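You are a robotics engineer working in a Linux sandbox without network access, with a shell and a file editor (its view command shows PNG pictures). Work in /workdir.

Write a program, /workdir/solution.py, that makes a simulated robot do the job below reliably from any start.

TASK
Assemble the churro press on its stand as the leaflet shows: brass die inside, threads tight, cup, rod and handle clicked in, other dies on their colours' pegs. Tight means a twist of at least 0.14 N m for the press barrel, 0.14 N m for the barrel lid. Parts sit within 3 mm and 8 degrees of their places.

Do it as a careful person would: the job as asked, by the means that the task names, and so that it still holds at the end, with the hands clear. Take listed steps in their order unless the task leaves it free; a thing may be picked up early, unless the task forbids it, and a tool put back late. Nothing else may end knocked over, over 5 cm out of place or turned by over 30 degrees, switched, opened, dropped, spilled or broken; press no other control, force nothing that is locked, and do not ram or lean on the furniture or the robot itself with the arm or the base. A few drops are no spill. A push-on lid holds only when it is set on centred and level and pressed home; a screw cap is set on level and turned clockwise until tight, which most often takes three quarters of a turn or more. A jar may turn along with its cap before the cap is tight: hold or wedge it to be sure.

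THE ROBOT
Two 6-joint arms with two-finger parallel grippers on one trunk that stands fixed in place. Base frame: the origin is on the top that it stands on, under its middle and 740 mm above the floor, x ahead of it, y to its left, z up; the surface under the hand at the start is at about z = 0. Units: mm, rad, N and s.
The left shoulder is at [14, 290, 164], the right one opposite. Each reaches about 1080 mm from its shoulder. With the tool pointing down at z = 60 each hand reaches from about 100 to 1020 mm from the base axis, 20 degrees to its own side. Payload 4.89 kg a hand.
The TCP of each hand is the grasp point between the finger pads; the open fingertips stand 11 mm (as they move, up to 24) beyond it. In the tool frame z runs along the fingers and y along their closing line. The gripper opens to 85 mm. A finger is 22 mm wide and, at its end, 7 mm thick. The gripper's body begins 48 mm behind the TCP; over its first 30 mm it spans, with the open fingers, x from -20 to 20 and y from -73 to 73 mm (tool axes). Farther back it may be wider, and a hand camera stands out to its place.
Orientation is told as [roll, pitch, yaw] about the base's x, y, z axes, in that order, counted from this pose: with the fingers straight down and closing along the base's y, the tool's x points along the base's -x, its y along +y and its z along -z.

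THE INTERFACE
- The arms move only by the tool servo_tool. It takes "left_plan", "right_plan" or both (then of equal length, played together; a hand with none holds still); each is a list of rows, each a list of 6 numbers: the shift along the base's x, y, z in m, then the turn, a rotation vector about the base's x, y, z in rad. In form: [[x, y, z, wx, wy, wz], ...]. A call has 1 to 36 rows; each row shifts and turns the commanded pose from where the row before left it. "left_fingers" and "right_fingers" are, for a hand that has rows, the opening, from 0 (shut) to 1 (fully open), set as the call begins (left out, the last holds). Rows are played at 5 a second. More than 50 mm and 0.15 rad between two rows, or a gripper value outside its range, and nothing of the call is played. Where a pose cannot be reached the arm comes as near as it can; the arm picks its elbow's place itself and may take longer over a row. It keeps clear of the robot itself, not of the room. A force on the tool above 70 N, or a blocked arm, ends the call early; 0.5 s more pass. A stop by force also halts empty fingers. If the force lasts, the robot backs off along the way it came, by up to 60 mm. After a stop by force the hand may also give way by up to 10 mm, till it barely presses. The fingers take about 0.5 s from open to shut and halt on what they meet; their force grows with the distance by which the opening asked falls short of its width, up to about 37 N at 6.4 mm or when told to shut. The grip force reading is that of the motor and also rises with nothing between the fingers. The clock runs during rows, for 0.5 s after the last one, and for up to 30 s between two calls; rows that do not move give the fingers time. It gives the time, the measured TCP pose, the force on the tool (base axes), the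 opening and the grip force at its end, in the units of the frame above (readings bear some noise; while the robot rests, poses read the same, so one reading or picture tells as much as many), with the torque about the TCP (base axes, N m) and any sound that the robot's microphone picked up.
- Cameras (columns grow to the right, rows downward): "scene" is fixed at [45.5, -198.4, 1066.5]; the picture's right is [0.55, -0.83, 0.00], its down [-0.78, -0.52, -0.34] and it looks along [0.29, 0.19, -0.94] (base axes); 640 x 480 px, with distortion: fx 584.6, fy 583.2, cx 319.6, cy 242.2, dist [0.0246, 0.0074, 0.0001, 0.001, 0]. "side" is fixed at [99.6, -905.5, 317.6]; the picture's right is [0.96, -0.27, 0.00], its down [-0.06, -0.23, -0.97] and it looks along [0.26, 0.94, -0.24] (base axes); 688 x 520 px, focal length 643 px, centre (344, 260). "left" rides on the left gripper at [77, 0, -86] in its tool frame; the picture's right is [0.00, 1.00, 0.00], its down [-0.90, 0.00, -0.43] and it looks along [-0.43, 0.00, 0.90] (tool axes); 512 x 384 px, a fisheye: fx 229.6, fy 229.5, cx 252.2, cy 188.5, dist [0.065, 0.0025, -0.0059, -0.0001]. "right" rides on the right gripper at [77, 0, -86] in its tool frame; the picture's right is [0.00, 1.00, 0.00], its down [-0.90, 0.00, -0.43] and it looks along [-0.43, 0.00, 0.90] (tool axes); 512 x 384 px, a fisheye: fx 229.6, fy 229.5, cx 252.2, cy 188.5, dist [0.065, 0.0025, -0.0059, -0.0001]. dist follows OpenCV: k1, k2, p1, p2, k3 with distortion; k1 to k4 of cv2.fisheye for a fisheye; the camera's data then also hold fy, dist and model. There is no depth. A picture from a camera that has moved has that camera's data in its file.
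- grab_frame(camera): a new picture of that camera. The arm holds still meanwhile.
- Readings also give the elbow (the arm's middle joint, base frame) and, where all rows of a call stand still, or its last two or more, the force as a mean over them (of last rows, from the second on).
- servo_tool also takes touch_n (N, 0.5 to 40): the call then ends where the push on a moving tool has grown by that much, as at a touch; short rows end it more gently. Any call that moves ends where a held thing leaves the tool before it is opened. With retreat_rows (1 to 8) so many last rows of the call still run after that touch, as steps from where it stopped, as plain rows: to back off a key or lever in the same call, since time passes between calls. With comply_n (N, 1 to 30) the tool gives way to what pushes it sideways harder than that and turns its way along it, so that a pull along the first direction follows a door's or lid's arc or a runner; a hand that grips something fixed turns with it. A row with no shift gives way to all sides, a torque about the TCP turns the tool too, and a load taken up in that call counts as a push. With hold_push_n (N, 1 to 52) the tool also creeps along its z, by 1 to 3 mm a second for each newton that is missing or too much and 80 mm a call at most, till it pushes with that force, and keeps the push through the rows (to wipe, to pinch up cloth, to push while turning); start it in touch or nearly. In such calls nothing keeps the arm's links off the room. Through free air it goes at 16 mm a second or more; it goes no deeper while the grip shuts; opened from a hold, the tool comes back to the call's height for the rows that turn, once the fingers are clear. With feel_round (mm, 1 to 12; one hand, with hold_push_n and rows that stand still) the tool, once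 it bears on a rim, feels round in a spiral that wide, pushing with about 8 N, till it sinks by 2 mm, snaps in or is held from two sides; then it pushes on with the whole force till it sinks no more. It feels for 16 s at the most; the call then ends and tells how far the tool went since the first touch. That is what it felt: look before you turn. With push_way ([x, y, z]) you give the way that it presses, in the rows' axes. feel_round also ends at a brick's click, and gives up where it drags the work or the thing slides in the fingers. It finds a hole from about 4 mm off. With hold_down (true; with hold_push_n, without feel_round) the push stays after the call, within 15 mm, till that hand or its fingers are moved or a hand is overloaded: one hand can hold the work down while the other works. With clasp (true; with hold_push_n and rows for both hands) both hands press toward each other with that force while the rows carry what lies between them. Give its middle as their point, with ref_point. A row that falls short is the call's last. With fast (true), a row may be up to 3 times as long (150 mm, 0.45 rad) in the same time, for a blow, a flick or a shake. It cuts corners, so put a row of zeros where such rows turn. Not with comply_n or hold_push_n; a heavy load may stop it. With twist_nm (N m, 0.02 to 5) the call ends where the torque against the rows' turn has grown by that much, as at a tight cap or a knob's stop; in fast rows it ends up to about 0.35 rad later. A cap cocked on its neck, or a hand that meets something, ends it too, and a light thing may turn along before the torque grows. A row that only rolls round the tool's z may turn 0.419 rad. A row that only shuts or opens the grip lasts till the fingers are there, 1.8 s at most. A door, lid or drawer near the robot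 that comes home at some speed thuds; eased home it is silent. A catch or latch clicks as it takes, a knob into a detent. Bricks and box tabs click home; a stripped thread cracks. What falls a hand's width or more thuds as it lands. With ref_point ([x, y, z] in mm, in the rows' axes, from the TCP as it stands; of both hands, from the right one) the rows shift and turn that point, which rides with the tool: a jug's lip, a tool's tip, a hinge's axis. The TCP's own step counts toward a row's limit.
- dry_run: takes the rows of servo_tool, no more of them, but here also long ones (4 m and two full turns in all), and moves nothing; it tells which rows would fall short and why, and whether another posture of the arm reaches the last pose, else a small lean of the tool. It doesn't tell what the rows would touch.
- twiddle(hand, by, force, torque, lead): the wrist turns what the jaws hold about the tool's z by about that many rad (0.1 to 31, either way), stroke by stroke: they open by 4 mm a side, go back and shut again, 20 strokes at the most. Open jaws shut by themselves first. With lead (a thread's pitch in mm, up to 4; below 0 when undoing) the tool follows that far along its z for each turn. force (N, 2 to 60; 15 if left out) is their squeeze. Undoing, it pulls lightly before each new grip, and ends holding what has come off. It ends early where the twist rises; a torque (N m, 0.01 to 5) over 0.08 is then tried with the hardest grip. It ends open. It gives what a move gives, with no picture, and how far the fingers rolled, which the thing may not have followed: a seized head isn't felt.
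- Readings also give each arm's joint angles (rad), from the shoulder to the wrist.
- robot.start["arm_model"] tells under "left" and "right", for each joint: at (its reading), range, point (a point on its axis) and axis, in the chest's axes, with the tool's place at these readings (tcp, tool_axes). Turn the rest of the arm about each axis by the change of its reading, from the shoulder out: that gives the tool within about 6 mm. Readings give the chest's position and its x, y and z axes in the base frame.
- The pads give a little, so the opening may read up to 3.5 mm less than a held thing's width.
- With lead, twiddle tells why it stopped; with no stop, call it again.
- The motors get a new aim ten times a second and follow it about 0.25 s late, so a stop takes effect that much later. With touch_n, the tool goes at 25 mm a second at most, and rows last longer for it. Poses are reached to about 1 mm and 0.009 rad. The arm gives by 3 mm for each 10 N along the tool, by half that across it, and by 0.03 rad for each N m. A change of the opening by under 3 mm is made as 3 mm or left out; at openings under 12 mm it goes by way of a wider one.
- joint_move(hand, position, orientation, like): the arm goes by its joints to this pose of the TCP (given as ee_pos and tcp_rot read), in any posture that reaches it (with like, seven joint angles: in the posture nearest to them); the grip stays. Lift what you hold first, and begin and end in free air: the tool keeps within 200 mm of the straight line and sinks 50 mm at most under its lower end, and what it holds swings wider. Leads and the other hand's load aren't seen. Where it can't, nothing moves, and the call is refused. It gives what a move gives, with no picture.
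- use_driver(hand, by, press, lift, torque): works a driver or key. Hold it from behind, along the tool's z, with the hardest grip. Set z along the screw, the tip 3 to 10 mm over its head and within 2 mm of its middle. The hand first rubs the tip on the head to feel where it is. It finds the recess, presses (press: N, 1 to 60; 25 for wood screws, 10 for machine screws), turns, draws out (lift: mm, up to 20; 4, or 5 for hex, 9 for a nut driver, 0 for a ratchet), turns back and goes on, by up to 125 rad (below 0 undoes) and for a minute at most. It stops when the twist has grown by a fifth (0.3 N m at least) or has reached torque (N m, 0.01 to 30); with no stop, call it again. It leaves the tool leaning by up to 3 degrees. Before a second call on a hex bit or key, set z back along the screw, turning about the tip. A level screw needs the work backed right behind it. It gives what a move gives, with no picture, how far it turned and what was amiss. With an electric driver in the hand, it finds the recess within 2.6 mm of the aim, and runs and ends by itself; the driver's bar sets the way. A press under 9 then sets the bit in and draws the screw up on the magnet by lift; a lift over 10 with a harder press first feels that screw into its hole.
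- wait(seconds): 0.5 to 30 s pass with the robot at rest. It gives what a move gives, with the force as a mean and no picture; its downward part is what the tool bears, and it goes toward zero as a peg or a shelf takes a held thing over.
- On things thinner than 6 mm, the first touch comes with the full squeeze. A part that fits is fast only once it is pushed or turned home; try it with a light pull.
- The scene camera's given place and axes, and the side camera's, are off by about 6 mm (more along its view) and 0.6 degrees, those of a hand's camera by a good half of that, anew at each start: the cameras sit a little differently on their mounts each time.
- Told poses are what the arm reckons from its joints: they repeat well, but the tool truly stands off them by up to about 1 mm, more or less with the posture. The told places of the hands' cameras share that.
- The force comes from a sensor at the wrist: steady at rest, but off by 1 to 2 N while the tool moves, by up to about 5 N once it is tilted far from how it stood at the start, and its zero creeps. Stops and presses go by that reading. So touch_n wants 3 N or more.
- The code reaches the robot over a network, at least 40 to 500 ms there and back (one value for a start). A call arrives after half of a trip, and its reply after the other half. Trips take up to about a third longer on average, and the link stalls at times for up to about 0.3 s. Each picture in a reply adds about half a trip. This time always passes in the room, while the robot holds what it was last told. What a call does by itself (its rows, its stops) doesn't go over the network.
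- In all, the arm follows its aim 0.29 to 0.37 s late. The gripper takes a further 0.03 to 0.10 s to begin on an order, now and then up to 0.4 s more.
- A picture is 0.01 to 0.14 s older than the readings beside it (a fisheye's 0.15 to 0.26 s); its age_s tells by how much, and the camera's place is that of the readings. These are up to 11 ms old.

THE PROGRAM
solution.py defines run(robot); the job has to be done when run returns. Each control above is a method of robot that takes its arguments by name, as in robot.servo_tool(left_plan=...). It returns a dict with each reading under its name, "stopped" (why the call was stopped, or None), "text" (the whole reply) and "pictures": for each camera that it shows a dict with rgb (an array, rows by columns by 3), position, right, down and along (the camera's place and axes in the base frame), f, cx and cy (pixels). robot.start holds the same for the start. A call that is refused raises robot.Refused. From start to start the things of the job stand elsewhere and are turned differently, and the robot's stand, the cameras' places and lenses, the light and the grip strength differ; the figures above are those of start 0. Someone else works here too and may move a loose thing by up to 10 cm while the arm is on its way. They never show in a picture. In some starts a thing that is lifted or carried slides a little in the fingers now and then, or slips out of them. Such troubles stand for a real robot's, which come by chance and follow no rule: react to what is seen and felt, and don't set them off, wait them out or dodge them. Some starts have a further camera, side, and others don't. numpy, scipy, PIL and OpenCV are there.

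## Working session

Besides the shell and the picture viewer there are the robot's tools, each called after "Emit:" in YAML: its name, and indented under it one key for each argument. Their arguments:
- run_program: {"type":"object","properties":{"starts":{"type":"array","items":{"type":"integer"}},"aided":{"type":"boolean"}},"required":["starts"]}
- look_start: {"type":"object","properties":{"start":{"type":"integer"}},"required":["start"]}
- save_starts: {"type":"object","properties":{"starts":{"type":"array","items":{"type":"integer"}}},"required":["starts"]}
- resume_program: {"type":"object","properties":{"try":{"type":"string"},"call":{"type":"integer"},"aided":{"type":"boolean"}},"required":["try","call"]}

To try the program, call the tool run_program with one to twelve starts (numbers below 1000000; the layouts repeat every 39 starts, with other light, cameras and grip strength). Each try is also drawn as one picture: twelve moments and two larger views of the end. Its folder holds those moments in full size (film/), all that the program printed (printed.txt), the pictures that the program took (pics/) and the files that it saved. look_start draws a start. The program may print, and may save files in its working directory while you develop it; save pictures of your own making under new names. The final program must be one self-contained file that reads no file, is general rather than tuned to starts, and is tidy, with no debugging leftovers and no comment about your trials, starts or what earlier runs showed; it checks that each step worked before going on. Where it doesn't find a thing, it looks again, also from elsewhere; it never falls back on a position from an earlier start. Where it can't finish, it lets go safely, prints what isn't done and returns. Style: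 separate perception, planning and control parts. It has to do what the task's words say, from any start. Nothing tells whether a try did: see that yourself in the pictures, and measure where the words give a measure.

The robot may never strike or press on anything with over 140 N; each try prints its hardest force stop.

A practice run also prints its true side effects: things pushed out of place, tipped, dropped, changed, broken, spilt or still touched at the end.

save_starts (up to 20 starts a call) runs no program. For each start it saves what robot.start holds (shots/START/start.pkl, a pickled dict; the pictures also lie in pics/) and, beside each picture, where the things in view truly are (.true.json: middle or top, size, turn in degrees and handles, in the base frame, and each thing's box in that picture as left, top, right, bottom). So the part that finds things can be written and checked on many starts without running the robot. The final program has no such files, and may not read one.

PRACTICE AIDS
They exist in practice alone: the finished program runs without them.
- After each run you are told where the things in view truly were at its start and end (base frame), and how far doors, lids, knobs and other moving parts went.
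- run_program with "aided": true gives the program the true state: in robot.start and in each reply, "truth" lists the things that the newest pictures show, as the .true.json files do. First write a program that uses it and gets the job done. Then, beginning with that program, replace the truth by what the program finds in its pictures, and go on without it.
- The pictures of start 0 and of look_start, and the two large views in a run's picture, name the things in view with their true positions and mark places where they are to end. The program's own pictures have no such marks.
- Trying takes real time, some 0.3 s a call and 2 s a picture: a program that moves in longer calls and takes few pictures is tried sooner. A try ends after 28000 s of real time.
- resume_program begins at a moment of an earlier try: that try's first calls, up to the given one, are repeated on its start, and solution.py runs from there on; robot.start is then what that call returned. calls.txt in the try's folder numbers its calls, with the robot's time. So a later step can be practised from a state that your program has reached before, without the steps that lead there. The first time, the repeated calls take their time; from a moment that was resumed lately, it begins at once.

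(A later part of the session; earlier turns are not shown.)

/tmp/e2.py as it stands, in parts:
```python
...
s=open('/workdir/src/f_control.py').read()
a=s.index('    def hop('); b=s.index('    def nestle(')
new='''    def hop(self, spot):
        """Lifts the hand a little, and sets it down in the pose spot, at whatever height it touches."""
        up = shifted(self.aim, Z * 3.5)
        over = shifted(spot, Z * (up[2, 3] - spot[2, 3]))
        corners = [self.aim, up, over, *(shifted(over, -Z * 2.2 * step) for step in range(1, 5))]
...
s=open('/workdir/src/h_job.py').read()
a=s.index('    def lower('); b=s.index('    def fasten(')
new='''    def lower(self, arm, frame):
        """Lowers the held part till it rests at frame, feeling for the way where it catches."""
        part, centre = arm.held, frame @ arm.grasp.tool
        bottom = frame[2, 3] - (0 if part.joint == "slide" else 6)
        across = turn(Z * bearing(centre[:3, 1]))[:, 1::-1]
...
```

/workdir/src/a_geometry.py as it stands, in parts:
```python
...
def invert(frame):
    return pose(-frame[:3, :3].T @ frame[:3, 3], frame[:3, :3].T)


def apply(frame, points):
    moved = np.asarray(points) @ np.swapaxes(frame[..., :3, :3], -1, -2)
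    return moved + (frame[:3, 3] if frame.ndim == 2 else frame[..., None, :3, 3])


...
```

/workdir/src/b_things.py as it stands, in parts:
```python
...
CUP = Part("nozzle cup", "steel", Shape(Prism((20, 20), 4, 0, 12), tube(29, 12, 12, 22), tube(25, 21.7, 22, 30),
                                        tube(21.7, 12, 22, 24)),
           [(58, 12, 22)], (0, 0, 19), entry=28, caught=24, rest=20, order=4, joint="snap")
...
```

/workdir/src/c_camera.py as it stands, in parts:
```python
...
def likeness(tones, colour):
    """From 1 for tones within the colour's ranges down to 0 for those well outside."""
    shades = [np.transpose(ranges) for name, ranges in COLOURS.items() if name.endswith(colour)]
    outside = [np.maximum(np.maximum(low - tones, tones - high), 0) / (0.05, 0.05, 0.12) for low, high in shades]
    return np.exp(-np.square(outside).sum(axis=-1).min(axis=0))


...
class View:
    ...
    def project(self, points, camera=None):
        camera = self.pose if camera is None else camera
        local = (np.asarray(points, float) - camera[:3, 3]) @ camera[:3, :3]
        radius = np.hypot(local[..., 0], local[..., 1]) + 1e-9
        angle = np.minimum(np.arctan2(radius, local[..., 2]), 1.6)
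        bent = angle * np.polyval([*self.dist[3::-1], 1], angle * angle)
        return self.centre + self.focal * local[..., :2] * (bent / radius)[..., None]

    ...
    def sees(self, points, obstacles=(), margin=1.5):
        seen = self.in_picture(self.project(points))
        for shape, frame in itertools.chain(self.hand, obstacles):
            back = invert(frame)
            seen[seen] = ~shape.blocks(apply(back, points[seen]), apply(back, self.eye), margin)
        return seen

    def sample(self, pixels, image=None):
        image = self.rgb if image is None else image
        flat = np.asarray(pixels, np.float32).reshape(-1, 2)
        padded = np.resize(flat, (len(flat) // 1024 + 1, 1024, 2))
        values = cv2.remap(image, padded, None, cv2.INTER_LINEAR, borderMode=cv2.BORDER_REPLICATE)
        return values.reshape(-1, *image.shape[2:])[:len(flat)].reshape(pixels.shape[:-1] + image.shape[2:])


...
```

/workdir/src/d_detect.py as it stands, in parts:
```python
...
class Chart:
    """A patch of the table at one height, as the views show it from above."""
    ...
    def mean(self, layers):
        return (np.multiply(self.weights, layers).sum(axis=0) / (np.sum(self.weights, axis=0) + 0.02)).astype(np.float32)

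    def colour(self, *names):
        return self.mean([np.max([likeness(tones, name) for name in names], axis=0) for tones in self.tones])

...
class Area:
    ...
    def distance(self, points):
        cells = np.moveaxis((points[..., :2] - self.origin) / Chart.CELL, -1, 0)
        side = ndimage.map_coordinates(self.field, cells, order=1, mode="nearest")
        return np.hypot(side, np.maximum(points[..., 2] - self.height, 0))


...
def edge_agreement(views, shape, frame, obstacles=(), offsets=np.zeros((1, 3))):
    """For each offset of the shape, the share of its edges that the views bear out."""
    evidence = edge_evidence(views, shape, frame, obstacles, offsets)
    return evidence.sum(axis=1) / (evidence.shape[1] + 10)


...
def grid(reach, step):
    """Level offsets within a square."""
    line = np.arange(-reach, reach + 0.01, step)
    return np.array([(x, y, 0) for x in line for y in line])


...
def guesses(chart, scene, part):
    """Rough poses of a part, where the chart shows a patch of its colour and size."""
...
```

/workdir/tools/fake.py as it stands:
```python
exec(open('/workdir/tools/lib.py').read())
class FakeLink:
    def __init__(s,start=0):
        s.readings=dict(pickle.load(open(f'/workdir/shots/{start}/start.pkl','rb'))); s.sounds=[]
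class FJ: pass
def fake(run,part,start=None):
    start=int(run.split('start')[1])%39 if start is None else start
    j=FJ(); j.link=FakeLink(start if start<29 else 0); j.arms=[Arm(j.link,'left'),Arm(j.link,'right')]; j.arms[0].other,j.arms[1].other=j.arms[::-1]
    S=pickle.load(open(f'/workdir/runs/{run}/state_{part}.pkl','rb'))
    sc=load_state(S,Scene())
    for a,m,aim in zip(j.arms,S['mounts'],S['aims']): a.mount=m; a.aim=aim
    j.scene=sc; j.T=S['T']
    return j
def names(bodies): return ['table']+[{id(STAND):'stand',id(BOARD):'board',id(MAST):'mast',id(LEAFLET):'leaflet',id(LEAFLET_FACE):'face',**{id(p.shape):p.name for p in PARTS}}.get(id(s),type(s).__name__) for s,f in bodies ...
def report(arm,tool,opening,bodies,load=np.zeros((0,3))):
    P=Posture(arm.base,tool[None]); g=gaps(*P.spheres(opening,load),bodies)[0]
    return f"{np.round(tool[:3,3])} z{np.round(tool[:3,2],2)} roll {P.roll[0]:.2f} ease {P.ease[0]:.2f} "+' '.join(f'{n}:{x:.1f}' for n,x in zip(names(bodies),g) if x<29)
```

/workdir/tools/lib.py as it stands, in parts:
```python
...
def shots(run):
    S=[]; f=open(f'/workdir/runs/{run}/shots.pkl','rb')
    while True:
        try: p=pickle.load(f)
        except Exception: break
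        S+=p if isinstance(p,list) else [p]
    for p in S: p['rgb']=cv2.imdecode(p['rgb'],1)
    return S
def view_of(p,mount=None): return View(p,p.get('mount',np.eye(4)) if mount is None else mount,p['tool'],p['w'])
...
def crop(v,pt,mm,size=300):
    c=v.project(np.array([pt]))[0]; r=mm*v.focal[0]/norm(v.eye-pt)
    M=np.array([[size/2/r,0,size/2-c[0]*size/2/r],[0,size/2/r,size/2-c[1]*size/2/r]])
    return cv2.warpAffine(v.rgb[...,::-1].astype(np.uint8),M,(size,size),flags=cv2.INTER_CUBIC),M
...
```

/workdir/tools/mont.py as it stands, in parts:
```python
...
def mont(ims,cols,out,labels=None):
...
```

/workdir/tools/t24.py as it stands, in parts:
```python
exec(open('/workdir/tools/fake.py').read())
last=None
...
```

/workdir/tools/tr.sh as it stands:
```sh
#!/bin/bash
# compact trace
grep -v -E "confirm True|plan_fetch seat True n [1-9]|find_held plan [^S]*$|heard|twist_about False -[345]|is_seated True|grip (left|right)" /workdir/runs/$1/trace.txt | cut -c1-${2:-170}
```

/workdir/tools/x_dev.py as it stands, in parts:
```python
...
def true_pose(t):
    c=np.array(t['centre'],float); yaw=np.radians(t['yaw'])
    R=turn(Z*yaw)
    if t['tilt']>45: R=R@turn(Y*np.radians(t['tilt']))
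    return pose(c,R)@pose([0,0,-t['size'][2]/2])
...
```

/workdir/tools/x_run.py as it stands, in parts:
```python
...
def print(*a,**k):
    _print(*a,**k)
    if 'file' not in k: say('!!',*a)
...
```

```bash
cd /workdir; cat tools/x_dev.py tools/x_run.py; ls runs; ls runs/022_start5 runs/022_start5/pics | head -40; tools/tr.sh 022_start5 | head -60
```

```text
# ---- development helpers (never part of the final program)
import pickle, time
np.set_printoptions(precision=2,suppress=True,linewidth=200)
TRUE_NAMES={'nozzle cup':CUP,'brass churro die':BRASS_DIE,'press barrel':BARREL,'piston':PISTON,'piston rod':ROD,'barrel lid':LID,'buffer ring':RING,'cross handle':HANDLE}
TRUE_NAMES.update({f'{p.colour} churro die':p for p in SPARE_DIES})
def true_key(t): return t['name']+(str(int(t['size'][2])) if 'board' in t['name'] else '')
def true_pose(t):
    c=np.array(t['centre'],float); yaw=np.radians(t['yaw'])
    R=turn(Z*yaw)
    if t['tilt']>45: R=R@turn(Y*np.radians(t['tilt']))
    return pose(c,R)@pose([0,0,-t['size'][2]/2])
def true_scene(T,scene=None):
    scene=scene or Scene(); scene.boards=[]; scene.fixtures=[(MAST,pose())]; scene.clutter=[]
    for k,t in T.items():
        if 'size' not in t: continue
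        P=true_pose(t)
        if k in TRUE_NAMES: scene.loose[TRUE_NAMES[k]]=P
        elif 'board' in k: scene.boards.append(P)
        elif 'stand' in k: scene.stand=P
        elif 'leaflet' in k:
            F=P@spin(np.pi/2)@pose([-96.5,0,0]); scene.fixtures+=[(LEAFLET,F),(LEAFLET_FACE,F@LEAFLET_SLOPE)]
        elif 'basin' in k: scene.clutter.append((Shape(Prism((145,110),10,0,115)),P))
    return scene
def short(part): return part.name.split()[0 if 'die' in part.name else -1]
def err(part,F,t):
    c=apply(F,part.shape.middle); tilt=np.degrees(np.arccos(np.clip(F[2,2],-1,1)))
    s=f"{norm((c-t['centre'])[:2]):.1f}/{c[2]-t['centre'][2]:.1f}/t{tilt-t['tilt']:.0f}"
    return s
BY={p.name:p for p in PARTS}
def load_state(S,sc,job=None):
    sc.stand,sc.boards=S['stand'],S['boards']; sc.fixtures=[(MAST,pose())]+([(LEAFLET,S['leaflet']),(LEAFLET_FACE,S['leaflet']@LEAFLET_SLOPE)] if S['leaflet'] is not None else [])
    A=[Area.__new__(Area) for _ in range(2)]
    for a,v in zip(A,S['areas']): a.__dict__.update(v)
    sc.holders=[(HOLDER,f) for f in S.get('holders',[])]
    sc.clutter,sc.beyond=[(A[0],pose())],A[1]
    sc.loose={BY[k]:v for k,v in S['loose'].items()}; sc.mounted={BY[k]:v for k,v in S['mounted'].items()}; sc.tumbled={BY[k] for k in S['tumbled']}
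    if job:
        job.done={BY[k] for k in S['done']}; job.link.sounds.append('snap'); T.update(S['T']); NCALL[0]=S['call']
        for a,m,aim in zip(job.arms,S['mounts'],S['aims']): a.mount=m; a.aim=aim
    return sc

# ---- tracing (development only)
import sys, os, traceback
T={}; SHOTS=[]; LOG=open('trace.txt','w',buffering=1); CALLS=open('rows.txt','w',buffering=1); J={}; NAME={p:k for k,p in TRUE_NAMES.items()}; NCALL=[0]
def say(*a):
    print(f"{NCALL[0]:4d} {J['job'].link.readings['clock']:6.0f}" if 'job' in J else '',*a,file=LOG)
_print=print
def print(*a,**k):
    _print(*a,**k)
    if 'file' not in k: say('!!',*a)
def take_truth(L):
    for t in L or ():
        k=true_key(t); held=[a.held for a in J['job'].arms] if 'job' in J else []
        if k in T and 'size' in t and norm(np.subtract(t['centre'],T[k]['centre']))>4 and J.get('part') is not TRUE_NAMES.get(k,0): say('MOVED',k,T[k]['centre'],t['centre'])
        T[k]=t
_call=Link.call
def call(self,control,**a):
    NCALL[0]+=1
    r=_call(self,control,**a); take_truth(r.get('truth'))
    if control=='servo_tool':
        s='left' if 'left_plan' in a else 'right'; R=self.readings
        _print(NCALL[0],R['clock'],s[0],len(a[s+'_plan']),{k:v for k,v in a.items() if 'plan' not in k} or '',R[s+'_ee_pos'],R[s+'_tcp_rot'],'F',R[s+'_contact_force'],'T',R[s+'_wrist_torque'],'w',R[s+'_grip_width'],(r['stopped'] or '')[:90],r.get('heard') or '',r['text'][-160:].replace('\n',' ') if 'feel_round' in a else '',file=CALLS)
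        if r.get('heard'): say('   heard',r['heard'])
    elif control=='dry_run' and 'fall short' in r['text']: say('   dry:',r['text'][:200].replace('\n',' '))
    return r
Link.call=call
def photograph(self):
    r=self.link.call('grab_frame',camera=self.side); p=dict(r['pictures'][self.side]); sc=J['job'].scene
    p.update(tool=self.tool,w=self.opening,side=self.side,tag=sys._getframe(1).f_code.co_name,part=getattr(J.get('part'),'name',None),truth=dict(T),mount=self.mount,call=NCALL[0],
             held=self.held and self.held.name,grasp=self.held and self.grasp.tool,stand=sc.stand,mounted={k.name:v for k,v in sc.mounted.items()},loose={k.name:v for k,v in sc.loose.items()})
    p['rgb']=cv2.imencode('.png',p['rgb'],[cv2.IMWRITE_PNG_COMPRESSION,1])[1]
    with open('shots.pkl','ab') as f: pickle.dump(p,f)
    return View(r['pictures'][self.side],self.mount,self.tool,self.opening)
Arm.photograph=photograph
def after(owner,name,fn):
    g=owner if isinstance(owner,dict) else None
    f=g[name] if g else getattr(owner,name)
    def w(*a,**k):
        t=time.process_time(); r=f(*a,**k)
        try: s=fn(r,*a,**k)
        except Exception as e: s='trace error '+repr(e)
        if s is not None: say(name,s,f'[{time.process_time()-t:.0f}s]' if time.process_time()-t>3 else '')
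        return r
    if g: g[name]=w
    else: setattr(owner,name,w)
def terr(part,F):
    if NAME[part] not in T: return ''
    t=T[NAME[part]]; d=apply(F,part.shape.middle)-t['centre']
    s=f"d{np.round(d,1)} tilt {np.degrees(np.arccos(np.clip(F[2,2],-1,1))):.1f}/{t['tilt']}"
    if part.order: s+=f" yaw {np.degrees(wrap(bearing(F[:3,0])-np.radians(t['yaw']),2*np.pi/part.order)):.1f}"
    return s
def serr(F):
    if 'marble stand' not in T: return ''
    t=T['marble stand']; return f"d{np.round(F[:2,3]-t['centre'][:2],1)} yaw {np.degrees(wrap(bearing(F[:3,0])-np.radians(t['yaw']))):.1f}"
def seat_off(part):
    if NAME[part] not in T: return ''
    t=T[NAME[part]]; return f"true off {np.round(np.subtract(t['centre'],apply(true_pose(T['marble stand']),part.seat+part.shape.middle)),1)} tilt {t['tilt']}"
def st(a): return f"{a.side} F{np.round(a.force,1)} tw {a.twist:.2f} w {a.opening:.1f}"+(f" foot {a.load[2,3]:.1f}" if a.held else '')
G=globals()
after(Watcher,'survey',lambda r,w: serr(w.scene.stand)+f' boards {len(w.scene.boards)} fix {len(w.scene.fixtures)} | '+' | '.join(f"{short(p)} {w.scene.ratings[p]:.2f} {err(p,w.scene.loose[p],T[NAME[p]]) if NAME[p] in T else ''}" if p in w.scene.loose else short(p)+' NONE' for p in PARTS))
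after(Watcher,'search',lambda r,w,shift=0: ' | '.join(f"{short(p)} {w.scene.ratings[p]:.2f} {err(p,w.scene.loose[p],T[NAME[p]]) if NAME[p] in T else ''}" for p in w.scene.loose))
after(Watcher,'missed',lambda r,*a: [p.name for p in r] or None)
after(Watcher,'locate',lambda r,w,p: f"{p.name} {w.scene.ratings[p]:.2f} at {np.round(w.scene.loose[p][:3,3])} {terr(p,w.scene.loose[p])}")
after(Watcher,'confirm',lambda r,w,a,p: f"{r} {a.side} {terr(p,w.scene.loose[p])}")
after(G,'plan_fetch',lambda r,sc,arms,p: f"seat {r[0].is_seat} n {len(r[1])}"+(f" {r[1][0][0].side} w {r[1][0][1].width} lean {np.degrees(lean(sc.loose[p]@r[1][0][1].tool)):.0f}/{np.degrees(lean(r[0].frame@r[1][0][1].tool)):.0f} tcp {np.round(r[1][0][1].tool[:3,3],1)}" if r[1] else ''))
after(G,'find_held',lambda r,v,p,e: f"plan {terr(p,e)}"+(f" SLID {np.round(apply(invert(v.tool),apply(r,p.shape.middle))-apply(invert(v.tool),apply(e,p.shape.middle)),1)} rot {np.degrees(difference(r,e)[1]):.1f} fit {terr(p,r)}" if r is not e else ''))
after(Watcher,'check_foot',lambda r,w,a,v: terr(CUP,a.load))
after(G,'can_carry',lambda r,sc,a,*b: None if r else a.side+' False')
after(Watcher,'check_press',lambda r,w,a,v: serr(w.scene.stand))
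after(Watcher,'is_seated',lambda r,w,v,p: f"{r} {seat_off(p)}")
after(Watcher,'doubt',lambda r,w,p: p.name)
after(Arm,'hop',lambda r,a,spot: f"{np.round(spot[:2,3],1)} {st(a)}")
after(Arm,'nestle',lambda r,a: f"{np.round(a.tool[:2,3],1)} {st(a)}")
after(Assembler,'hover',lambda r,j,a,g: f"{r is not None} lean {np.degrees(lean(a.tool)):.0f} {seat_off(a.held)}")
after(Assembler,'grip',lambda r,j,a,t,w,o: st(a)+f" off {np.round(a.tool[:3,3]-t[:3,3],1)}")
after(Assembler,'put_down',lambda r,*a: 'done')
after(Assembler,'screw',lambda r,j,p: seat_off(p))
after(Assembler,'press',lambda r,j,p: f'{r} {p.name} '+seat_off(p))
after(Arm,'touch',lambda r,a,*b,**k: f"{r} {st(a)}" if r or a.held else None)
after(Arm,'push_home',lambda r,a,*b,**k: f"{r} {st(a)}")
after(Arm,'twist_about',lambda r,a,p,ang,*b,**k: f"{r} {ang:.2f} roll {a.roll:.2f} z {a.tool[2,3]:.1f} {st(a)}")
after(Arm,'tighten',lambda r,a,*b,**k: f"{r} roll {a.roll:.2f} {st(a)}")
after(Arm,'travel',lambda r,a,goal,*b,**k: None if r else f"no route {a.side} {np.round(a.aim[:3,3])} -> {np.round(goal[:3,3])}")
_init=Assembler.__init__
def init(self,robot): _init(self,robot); J['job']=self; take_truth(robot.start.get('truth'))
Assembler.__init__=init
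def dump_state(job):
    sc=job.scene; n=lambda d:{k.name:v for k,v in d.items()}
    pickle.dump(dict(call=NCALL[0],holders=[f for _,f in sc.holders],stand=sc.stand,boards=sc.boards,leaflet=sc.fixtures[1][1] if len(sc.fixtures)>1 else None,areas=[vars(sc.clutter[0][0]),vars(sc.beyond)],loose=n(sc.loose),mounted=n(sc.mounted),tumbled=[p.name for p in sc.tumbled],done=[p.name for p in job.done],mounts=[a.mount for a in job.arms],aims=[a.aim for a in job.arms],T=T),open(f"state_{short(J['part'])}.pkl",'wb'))
_mount=Assembler.mount
def mount(self,part):
    if part in self.done and RESUME: return True
    J['part']=part; dump_state(self); say('=====',part.name,f'cpu {time.process_time():.0f}'); r=_mount(self,part)
    if part.name==os.environ.get('STOP',STOP): raise Trouble('stop for today')
    return r
Assembler.mount=mount
STOP=RESUME=None
_survey=Watcher.survey
def survey(self):
    if not RESUME: return _survey(self)
    load_state(pickle.load(open(RESUME,'rb')),self.scene,J['job'])
Watcher.survey=survey

_routes=Router.routes
def routes(self):
    t=time.process_time()
    for legs in _routes(self):
        if time.process_time()-t>0.5 or self.care<1: say('   route',sys._getframe(1).f_code.co_name,'care',self.care,f'{time.process_time()-t:.1f}s',[np.round(l[-1][:3,3]).astype(int).tolist() for l in legs])
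        yield legs
Router.routes=routes
003_start0
004_start0
005_start2
006_start0
007_start0
008_start0
009_start0
010_start0
011_start0
012_start0
013_start0
014_start0
015_start0
016_start0
017_start1
017_start3
017_start4
017_start6
018_start0
018_start1
018_start4
019_start0
019_start1
019_start3
019_start4
020_start0
021_start4
022_start10
022_start16
022_start2
022_start25
022_start3
022_start5
022_start6
022_start7
022_start8
022_start9
runs/022_start5:
calls.txt
film
film.png
pics
printed.txt
rows.txt
shots.pkl
solution.py
state_black.pkl
state_blue.pkl
state_cup.pkl
state_green.pkl
state_red.pkl
trace.txt

runs/022_start5/pics:
000_left.json
000_left.png
000_right.json
000_right.png
000_scene.json
000_scene.png
000_side.json
000_side.png
010_left.json
010_left.png
014_left.json
014_left.png
017_left.json
017_left.png
021_left.json
021_left.png
026_right.json
026_right.png
030_right.json
030_right.png
033_right.json
033_right.png
037_right.json
  58     88 survey d[ 0.2 -0. ] yaw -0.5 boards 2 fix 3 | cup 0.48 567.2/0.0/t0 | brass 0.59 0.5/0.0/t0 | barrel 0.48 0.6/-1.3/t0 | piston 0.53 1.1/0.0/t0 | rod 0.27 1.0/
  58     88 ===== nozzle cup cpu 32
  67    117 locate nozzle cup 0.30 at [ 356. -300.    8.] d[-118.7 -555.3    0. ] tilt 0.0/0 yaw 0.1 
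  67    117 plan_fetch seat True n 0 [88s]
  67    117 doubt nozzle cup 
  67    117 !! nozzle cup: there is no way to grip it
  96    179 search lid 0.82 0.4/-0.5/t0 | handle 0.69 1.3/0.0/t0 | green 0.67 0.5/0.0/t0 | ring 0.65 0.6/0.0/t0 | blue 0.65 0.4/0.0/t0 | red 0.64 0.5/0.0/t0 | brass 0.58 
 126    226 search lid 0.83 0.5/-0.5/t0 | handle 0.66 2.1/0.0/t0 | green 0.65 0.2/0.0/t0 | blue 0.65 0.4/0.0/t0 | red 0.64 0.8/0.0/t0 | ring 0.61 1.1/0.0/t0 | black 0.61 
 156    274 search lid 0.82 0.5/-0.5/t0 | handle 0.66 1.6/0.0/t0 | blue 0.65 0.7/0.0/t0 | green 0.65 0.4/0.0/t0 | red 0.61 0.7/0.0/t0 | ring 0.61 0.8/0.0/t0 | brass 0.59 
 194    350 search lid 0.83 0.4/-0.5/t0 | blue 0.64 0.5/0.0/t0 | green 0.64 0.4/0.0/t0 | black 0.63 0.7/0.0/t0 | handle 0.63 2.1/0.0/t0 | ring 0.62 0.6/0.0/t0 | red 0.61 
 230    423 search lid 0.82 0.4/-0.5/t0 | blue 0.65 0.5/0.0/t0 | handle 0.62 2.3/0.0/t0 | green 0.62 0.6/0.0/t0 | black 0.61 0.5/0.0/t0 | ring 0.61 0.4/0.0/t0 | red 0.58 
 230    423 !! nozzle cup: it is not to be seen
 258    475 search lid 0.81 0.2/-0.5/t0 | handle 0.69 1.3/0.0/t0 | green 0.68 0.8/0.0/t0 | blue 0.64 0.5/0.0/t0 | red 0.64 0.4/0.0/t0 | black 0.60 0.9/0.0/t0 | ring 0.60 
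 288    528 search lid 0.82 0.5/-0.5/t0 | blue 0.67 0.4/0.0/t0 | green 0.66 0.3/0.0/t0 | handle 0.65 2.3/0.0/t0 | red 0.63 0.2/0.0/t0 | ring 0.60 0.9/0.0/t0 | black 0.60 
 318    583 search lid 0.82 0.7/-0.5/t0 | handle 0.66 1.8/0.0/t0 | blue 0.65 0.6/0.0/t0 | green 0.65 0.4/0.0/t0 | ring 0.62 0.9/0.0/t0 | red 0.62 0.4/0.0/t0 | black 0.59 
 324    617 missed ['nozzle cup'] 
 354    657 search lid 0.83 0.8/-0.5/t0 | green 0.65 0.5/0.0/t0 | handle 0.64 2.4/0.0/t0 | blue 0.64 0.4/0.0/t0 | black 0.62 0.7/0.0/t0 | ring 0.62 0.9/0.0/t0 | red 0.60 
 363    694 missed ['nozzle cup'] 
 363    694 locate nozzle cup 0.26 at [ 614. -699.   30.] d[ 139.3 -939.3    6.1] tilt 93.9/0 yaw 3.7 [108s]
 363    694 plan_fetch seat False n 118 right w 58 lean 16/75 tcp [-17.4   4.7  17. ] [27s]
 367    730 confirm False right d[ 139.3 -939.3    6.1] tilt 93.9/0 yaw 3.7 
 367    730 !! nozzle cup: it has moved
 374    739 missed ['nozzle cup'] 
 405    775 search lid 0.83 0.8/-0.5/t0 | handle 0.68 2.0/0.0/t0 | green 0.67 0.2/0.0/t0 | blue 0.66 0.7/0.0/t0 | red 0.65 1.2/0.0/t0 | ring 0.61 0.9/0.0/t0 | black 0.61 
 435    830 search lid 0.81 0.8/-0.5/t0 | green 0.66 0.3/0.0/t0 | handle 0.65 2.0/0.0/t0 | blue 0.64 0.7/0.0/t0 | red 0.62 0.5/0.0/t0 | ring 0.60 1.0/0.0/t0 | black 0.60 
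 465    886 search lid 0.81 0.7/-0.5/t0 | handle 0.67 1.8/0.0/t0 | red 0.66 0.1/0.0/t0 | blue 0.65 0.4/0.0/t0 | green 0.62 0.7/0.0/t0 | black 0.60 0.8/0.0/t0 | ring 0.59 
 495    941 search lid 0.83 0.5/-0.5/t0 | green 0.66 0.4/0.0/t0 | handle 0.64 2.3/0.0/t0 | blue 0.63 0.6/0.0/t0 | ring 0.61 1.0/0.0/t0 | black 0.61 0.7/0.0/t0 | red 0.60 
 525    997 search lid 0.82 0.5/-0.5/t0 | blue 0.66 0.7/0.0/t0 | red 0.64 0.8/0.0/t0 | green 0.63 0.5/0.0/t0 | black 0.62 0.8/0.0/t0 | handle 0.61 2.3/0.0/t0 | ring 0.56 
 555   1052 search lid 0.82 0.4/-0.5/t0 | handle 0.65 2.0/0.0/t0 | blue 0.65 0.8/0.0/t0 | red 0.63 0.2/0.0/t0 | black 0.62 0.7/0.0/t0 | ring 0.62 0.7/0.0/t0 | green 0.60 
 555   1052 !! nozzle cup: it is not to be seen
 583   1105 search lid 0.81 0.3/-0.5/t0 | handle 0.70 1.5/0.0/t0 | green 0.67 0.6/0.0/t0 | blue 0.63 0.6/0.0/t0 | ring 0.62 0.4/0.0/t0 | red 0.62 0.4/0.0/t0 | brass 0.61 
 613   1157 search lid 0.82 0.6/-0.5/t0 | handle 0.68 1.8/0.0/t0 | green 0.66 0.4/0.0/t0 | blue 0.65 0.7/0.0/t0 | red 0.65 0.5/0.0/t0 | ring 0.61 1.0/0.0/t0 | black 0.59 
 643   1211 search lid 0.81 0.6/-0.5/t0 | handle 0.66 1.9/0.0/t0 | green 0.66 0.7/0.0/t0 | blue 0.63 0.6/0.0/t0 | ring 0.62 0.8/0.0/t0 | red 0.60 0.3/0.0/t0 | black 0.59 
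 673   1266 search lid 0.82 0.3/-0.5/t0 | handle 0.68 1.2/0.0/t0 | red 0.65 0.4/0.0/t0 | blue 0.65 0.6/0.0/t0 | green 0.63 0.6/0.0/t0 | ring 0.60 0.1/0.0/t0 | black 0.60 
 703   1320 search lid 0.82 0.5/-0.5/t0 | handle 0.66 2.1/0.0/t0 | green 0.65 0.3/0.0/t0 | blue 0.64 0.7/0.0/t0 | ring 0.62 0.8/0.0/t0 | black 0.61 0.6/0.0/t0 | red 0.60 
 733   1376 search lid 0.83 0.6/-0.5/t0 | blue 0.67 0.6/0.0/t0 | red 0.63 0.4/0.0/t0 | green 0.63 0.3/0.0/t0 | black 0.61 0.8/0.0/t0 | handle 0.61 2.4/0.0/t0 | ring 0.57 
 763   1432 search lid 0.82 0.5/-0.5/t0 | handle 0.67 2.0/0.0/t0 | blue 0.64 0.8/0.0/t0 | green 0.64 0.8/0.0/t0 | black 0.63 0.7/0.0/t0 | red 0.63 0.5/0.0/t0 | ring 0.60 
 763   1432 !! nozzle cup: it is not to be seen
 791   1486 search lid 0.81 0.6/-0.5/t0 | handle 0.73 1.7/0.0/t0 | green 0.67 0.4/0.0/t0 | blue 0.64 0.8/0.0/t0 | brass 0.63 0.2/0.0/t0 | red 0.61 0.8/0.0/t0 | ring 0.61 
 821   1538 search lid 0.83 0.6/-0.5/t0 | green 0.66 0.6/0.0/t0 | handle 0.66 2.3/0.0/t0 | blue 0.66 0.5/0.0/t0 | red 0.64 0.1/0.0/t0 | ring 0.61 1.0/0.0/t0 | black 0.61 
 851   1590 search lid 0.81 0.6/-0.5/t0 | handle 0.66 1.9/0.0/t0 | green 0.65 0.1/0.0/t0 | blue 0.65 0.5/0.0/t0 | red 0.61 0.6/0.0/t0 | black 0.60 0.6/0.0/t0 | ring 0.59 
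 881   1641 search lid 0.81 0.4/-0.5/t0 | handle 0.70 1.6/0.0/t0 | red 0.65 0.3/0.0/t0 | blue 0.64 0.5/0.0/t0 | green 0.64 0.7/0.0/t0 | ring 0.60 0.3/0.0/t0 | black 0.58 
 887   1671 missed ['nozzle cup'] 
 917   1712 search lid 0.82 0.6/-0.5/t0 | blue 0.66 0.4/0.0/t0 | red 0.63 0.7/0.0/t0 | black 0.63 0.5/0.0/t0 | green 0.63 0.1/0.0/t0 | handle 0.61 2.4/0.0/t0 | ring 0.55 
 947   1767 search lid 0.82 0.3/-0.5/t0 | handle 0.68 1.9/0.0/t0 | blue 0.64 0.6/0.0/t0 | green 0.62 0.7/0.0/t0 | red 0.61 0.7/0.0/t0 | black 0.61 1.0/0.0/t0 | ring 0.60 
 947   1767 !! nozzle cup: it is not to be seen
 975   1818 search lid 0.82 0.6/-0.5/t0 | handle 0.73 1.5/0.0/t0 | green 0.69 0.7/0.0/t0 | blue 0.65 0.6/0.0/t0 | brass 0.65 0.3/0.0/t0 | red 0.62 0.5/0.0/t0 | ring 0.61 
1005   1868 search lid 0.83 0.4/-0.5/t0 | handle 0.68 1.8/0.0/t0 | green 0.67 0.2/0.0/t0 | blue 0.65 0.5/0.0/t0 | red 0.65 0.4/0.0/t0 | black 0.61 0.7/0.0/t0 | ring 0.60 
1035   1921 search lid 0.82 0.5/-0.5/t0 | handle 0.67 1.7/0.0/t0 | green 0.65 0.6/0.0/t0 | blue 0.64 1.0/0.0/t0 | black 0.63 0.9/0.0/t0 | red 0.62 0.3/0.0/t0 | ring 0.61 
1065   1975 search lid 0.82 0.5/-0.5/t0 | handle 0.69 1.4/0.0/t0 | blue 0.66 0.7/0.0/t0 | green 0.64 0.8/0.0/t0 | red 0.64 0.3/0.0/t0 | brass 0.61 0.4/0.0/t0 | ring 0.60 
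1095   2030 search lid 0.82 0.3/-0.5/t0 | blue 0.65 0.7/0.0/t0 | handle 0.65 2.0/0.0/t0 | green 0.63 0.5/0.0/t0 | black 0.62 0.6/0.0/t0 | ring 0.62 0.6/0.0/t0 | red 0.61 
1125   2086 search lid 0.83 0.6/-0.5/t0 | blue 0.66 0.7/0.0/t0 | green 0.63 0.1/0.0/t0 | black 0.63 0.8/0.0/t0 | red 0.62 0.8/0.0/t0 | handle 0.62 2.4/0.0/t0 | ring 0.56 
1155   2141 search lid 0.82 0.7/-0.5/t0 | handle 0.68 2.2/0.0/t0 | blue 0.63 0.5/0.0/t0 | ring 0.62 1.1/0.0/t0 | red 0.61 0.5/0.0/t0 | green 0.61 0.6/0.0/t0 | brass 0.60 
1155   2141 !! nozzle cup: it is not to be seen
1183   2194 search lid 0.81 0.6/-0.5/t0 | handle 0.74 1.1/0.0/t0 | green 0.67 0.3/0.0/t0 | brass 0.65 0.3/0.0/t0 | blue 0.64 0.5/0.0/t0 | ring 0.63 0.2/0.0/t0 | red 0.62 
1213   2246 search lid 0.82 0.4/-0.5/t0 | handle 0.68 1.5/0.0/t0 | green 0.67 0.5/0.0/t0 | blue 0.65 0.7/0.0/t0 | red 0.64 0.3/0.0/t0 | ring 0.60 0.2/0.0/t0 | black 0.58 
1243   2300 search lid 0.81 0.5/-0.5/t0 | handle 0.68 1.8/0.0/t0 | green 0.67 0.4/0.0/t0 | black 0.64 0.9/0.0/t0 | blue 0.63 0.8/0.0/t0 | ring 0.62 1.0/0.0/t0 | red 0.62 
1273   2355 search lid 0.82 0.6/-0.5/t0 | handle 0.70 1.0/0.0/t0 | blue 0.66 0.5/0.0/t0 | red 0.65 0.1/0.0/t0 | green 0.63 0.6/0.0/t0 | brass 0.62 0.4/0.0/t0 | ring 0.61 
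1303   2410 search lid 0.82 0.6/-0.5/t0 | green 0.65 1.1/0.0/t0 | handle 0.65 2.2/0.0/t0 | blue 0.64 1.1/0.0/t0 | ring 0.62 0.6/0.0/t0 | brass 0.62 0.9/0.0/t0 | black 0.6
1333   2464 search lid 0.83 0.8/-0.5/t0 | blue 0.64 0.5/0.0/t0 | green 0.64 0.6/0.0/t0 | handle 0.62 2.6/0.0/t0 | black 0.62 0.7/0.0/t0 | red 0.61 0.4/0.0/t0 | ring 0.57 
```

View /workdir/start0/pics/000_scene.png

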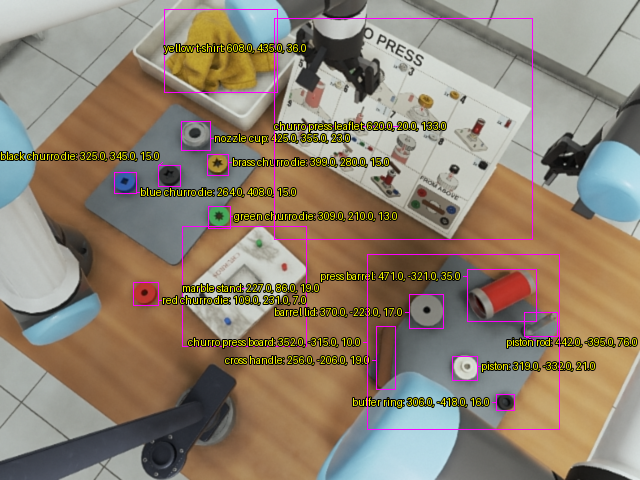

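```bash
cd /workdir; cat > tools/t25.py <<'E'
exec(open('/workdir/tools/fake.py').read())
S=shots('022_start5')[:16]
T=S[-1]['truth']; t=T['nozzle cup']; print(t)
ims=[]
for p in S:
    v=view_of(p)
    if v.sees(np.array([t['centre']],float))[0]:
        im,M=crop(v,np.array(t['centre'],float),80); ims.append(im)
        F=true_pose(t)
        px=v.project(apply(F,CUP.core)); tn=v.sample(px,v.tones)
        print(p['call'],p['side'],np.round(v.eye),np.round(np.percentile(tn,[15,50,85],axis=0),2).tolist(),round(float(likeness(tn,'steel').mean()),2), round(edge_agreement([v],CUP.shape,F,offsets=grid(4,1)).max(),2))
ims.append(cv2.imread('shots/5/pics/000_scene.png') if os.path.exists('shots/5/pics/000_scene.png') else cv2.imread('runs/022_start5/pics/000_scene.png'))
mont(ims)
E
cat tools/mont.py; python3 tools/t25.py
```

```text
import pickle,cv2,numpy as np,sys
def mont(ims,cols,out,labels=None):
    h=max(i.shape[0] for i in ims); w=max(i.shape[1] for i in ims)
    rows=(len(ims)+cols-1)//cols
    M=np.zeros((rows*h,cols*w,3),np.uint8)
    for k,i in enumerate(ims):
        y,x=k//cols*h,k%cols*w
        M[y:y+i.shape[0],x:x+i.shape[1]]=i
        if labels: cv2.putText(M,str(labels[k]),(x+3,y+15),0,0.5,(255,0,255),1,cv2.LINE_AA)
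    cv2.imwrite(out,M,[cv2.IMWRITE_JPEG_QUALITY,92])
{'name': 'nozzle cup', 'centre': [475.0, 255.0, 23.0], 'size': [58.0, 58.0, 30.0], 'yaw': -90.0, 'tilt': 0, 'foot_top_z': [8.0, 38.0]}
9 left [401. 450. 422.] [[0.03, 0.01, -0.17], [0.04, 0.01, 0.23], [0.05, 0.02, 0.31]] 0.92 0.58
12 left [377. 170. 394.] [[0.03, 0.02, -0.3], [0.04, 0.03, 0.29], [0.04, 0.05, 0.33]] 0.89 0.51
18 left [314. 380. 402.] [[0.04, -0.01, -0.71], [0.06, 0.0, 0.11], [0.08, 0.02, 0.22]] 0.8 0.39
26 right [ 377. -171.  396.] [[0.02, 0.01, -0.4], [0.04, 0.01, -0.01], [0.05, 0.03, 0.14]] 0.89 0.34Traceback (most recent call last):
  File "/workdir/tools/t25.py", line 13, in <module>
    mont(ims)
    ~~~~^^^^^
TypeError: mont() missing 2 required positional arguments: 'cols' and 'out'
```

```bash
cd /workdir; sed -i 's/^mont(ims)/mont([cv2.resize(i,(400,300)) if i.shape[1]>400 else i for i in ims],3,"view\/a.jpg")/' tools/t25.py; cat >> tools/t25.py <<'E'
j=fake('022_start5','cup'); sc=j.scene
c=np.array(t['centre'],float)
print('clutter',sc.clutter[0][0].distance(c[None]),'beyond',sc.beyond.distance(c[None]),[ (s.distance(apply(invert(f),c))) for s,f in sc.fixtures])
print({k:v for k,v in T.items() if 'basin' in k or 'leaf' in k or 'board' in k})
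E
python3 tools/t25.py
```

```text
{'name': 'nozzle cup', 'centre': [475.0, 255.0, 23.0], 'size': [58.0, 58.0, 30.0], 'yaw': -90.0, 'tilt': 0, 'foot_top_z': [8.0, 38.0]}
9 left [401. 450. 422.] [[0.03, 0.01, -0.17], [0.04, 0.01, 0.23], [0.05, 0.02, 0.31]] 0.92 0.58
12 left [377. 170. 394.] [[0.03, 0.02, -0.3], [0.04, 0.03, 0.29], [0.04, 0.05, 0.33]] 0.89 0.51
18 left [314. 380. 402.] [[0.04, -0.01, -0.71], [0.06, 0.0, 0.11], [0.08, 0.02, 0.22]] 0.8 0.39
26 right [ 377. -171.  396.] [[0.02, 0.01, -0.4], [0.04, 0.01, -0.01], [0.05, 0.03, 0.14]] 0.89 0.34
clutter [61.] beyond [265.02] [np.float64(460.02550954006466), np.float64(146.35147101206138), np.float64(146.57199002097002)]
{'churro press board19': {'name': 'churro press board', 'centre': [377.0, -415.0, 10.0], 'size': [235.0, 290.0, 19.0], 'yaw': -89.0, 'tilt': 0, 'foot_top_z': [0.0, 19.0]}, 'churro press leaflet': {'name': 'churro press leaflet', 'centre': [678.0, -56.0, 133.0], 'size': [420.0, 193.0, 265.0], 'yaw': -88.0, 'tilt': 0, 'foot_top_z': [0.0, 265.0]}, 'churro press board8': {'name': 'churro press board', 'centre': [375.0, 235.0, 4.0], 'size': [235.0, 290.0, 8.0], 'yaw': -90.0, 'tilt': 0, 'foot_top_z': [0.0, 8.0]}, 'washing basin': {'name': 'washing basin', 'centre': [655.0, 325.0, 30.0], 'size': [290.0, 220.0, 60.0], 'yaw': -90.0, 'tilt': 0, 'foot_top_z': [0.0, 60.0]}}
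```

View /workdir/view/a.jpg

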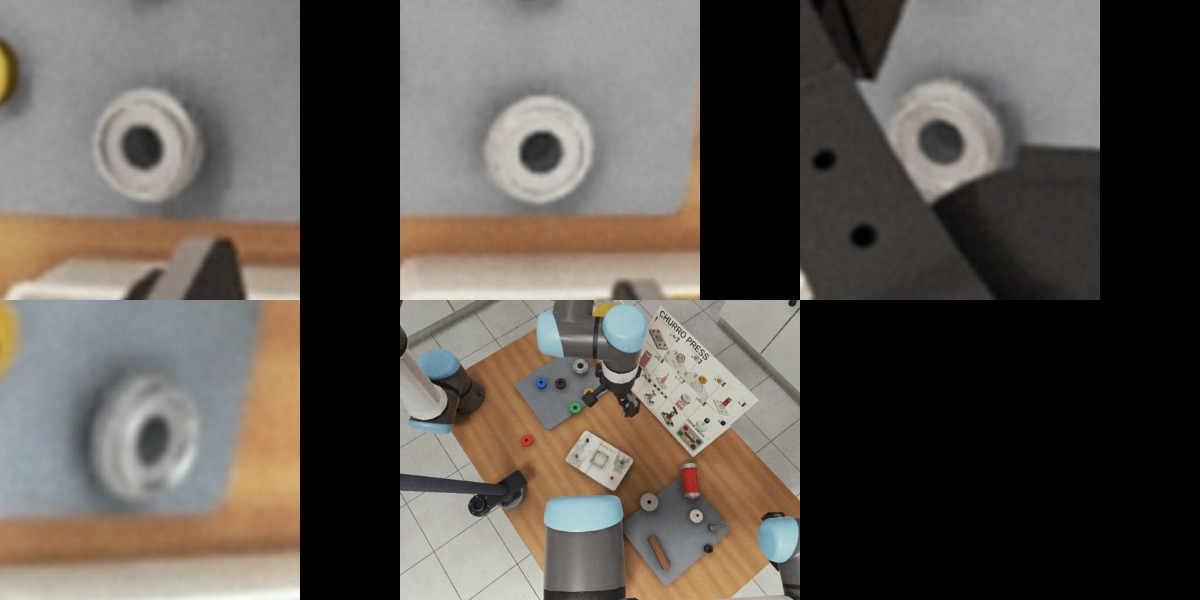

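```bash
cd /workdir; cat > tools/t26.py <<'E'
exec(open('/workdir/tools/fake.py').read())
S=shots('022_start5')[:8]
j=fake('022_start5','cup'); sc=j.scene
m={a.side:a.mount for a in j.arms}
V=[view_of(p,m[p['side']]) for p in S]
sc.loose={}
ch=Chart(V,16,obstacles=sc.fixtures)
ims=[(255*x).astype(np.uint8) for x in (ch.colour('steel'),ch.colour('board'),ch.colour('steel')*(1-ch.colour('board')),ch.colour('wood'))]
mont([cv2.resize(cv2.cvtColor(i,8),None,fx=1.7,fy=1.7) for i in ims],2,'view/a.jpg')
for v in V:
    P=apply(sc.boards[0],grid(80,20)+8*Z); P2=apply(sc.boards[1],grid(80,20)+8*Z)
    for Q in (P,P2):
        s=v.sees(Q)
        if s.sum()>10: print(np.round(v.eye),np.round(Q[0]),np.round(np.percentile(v.sample(v.project(Q[s]),v.tones),[20,50,80],axis=0),2).tolist())
print([np.round(f[:3,3]) for f in guesses(ch,sc,CUP)])
E
python3 tools/t26.py
```

```text
[401. 453. 433.] [455. 155.   8.] [[0.0, 0.05, -0.01], [0.0, 0.05, 0.08], [0.01, 0.06, 0.17]]
[375. 172. 404.] [ 458. -493.    8.] [[0.01, 0.05, -0.07], [0.01, 0.06, 0.08], [0.03, 0.07, 0.15]]
[375. 172. 404.] [455. 155.   8.] [[0.01, 0.06, -0.02], [0.01, 0.06, 0.13], [0.02, 0.07, 0.15]]
[239. 133. 408.] [ 458. -493.    8.] [[0.02, 0.04, -0.05], [0.02, 0.05, 0.09], [0.03, 0.05, 0.18]]
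[239. 133. 408.] [455. 155.   8.] [[0.02, 0.04, 0.01], [0.02, 0.04, 0.13], [0.03, 0.05, 0.15]]
[317. 382. 412.] [455. 155.   8.] [[0.01, 0.05, -0.11], [0.01, 0.05, 0.06], [0.02, 0.07, 0.12]]
[ 403. -453.  430.] [ 458. -493.    8.] [[-0.03, 0.05, -0.05], [-0.03, 0.06, 0.11], [-0.02, 0.07, 0.23]]
[ 403. -453.  430.] [455. 155.   8.] [[-0.05, -0.28, -0.12], [-0.03, 0.03, 0.08], [0.05, 0.06, 0.11]]
[ 378. -174.  402.] [ 458. -493.    8.] [[-0.01, 0.06, 0.0], [-0.0, 0.06, 0.09], [0.0, 0.07, 0.14]]
[ 378. -174.  402.] [455. 155.   8.] [[-0.02, 0.06, -0.26], [-0.01, 0.06, -0.11], [-0.0, 0.07, 0.0]]
[ 241. -134.  406.] [ 458. -493.    8.] [[-0.03, 0.06, -0.08], [-0.02, 0.07, 0.07], [-0.02, 0.08, 0.2]]
[ 241. -134.  406.] [455. 155.   8.] [[-0.04, 0.06, -0.25], [-0.03, 0.07, -0.07], [-0.03, 0.09, 0.06]]
[ 319. -385.  409.] [ 458. -493.    8.] [[-0.01, 0.05, -0.0], [-0.01, 0.05, 0.12], [-0.0, 0.06, 0.22]]
[ 319. -385.  409.] [455. 155.   8.] [[-0.02, -0.0, -0.07], [-0.01, 0.05, 0.06], [-0.01, 0.06, 0.1]]
[array([ 356., -300.,    8.]), array([ 356., -301.,    8.]), array([ 356., -300.,    0.]), array([264., 324.,   8.]), array([265., 323.,   9.]), array([264., 324.,   0.]), array([488., 148.,   8.]), array([ 492., -504.,    8.]), array([ 492., -503.,    9.]), array([ 492., -504.,    0.]), array([260., 148.,   8.])]
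```

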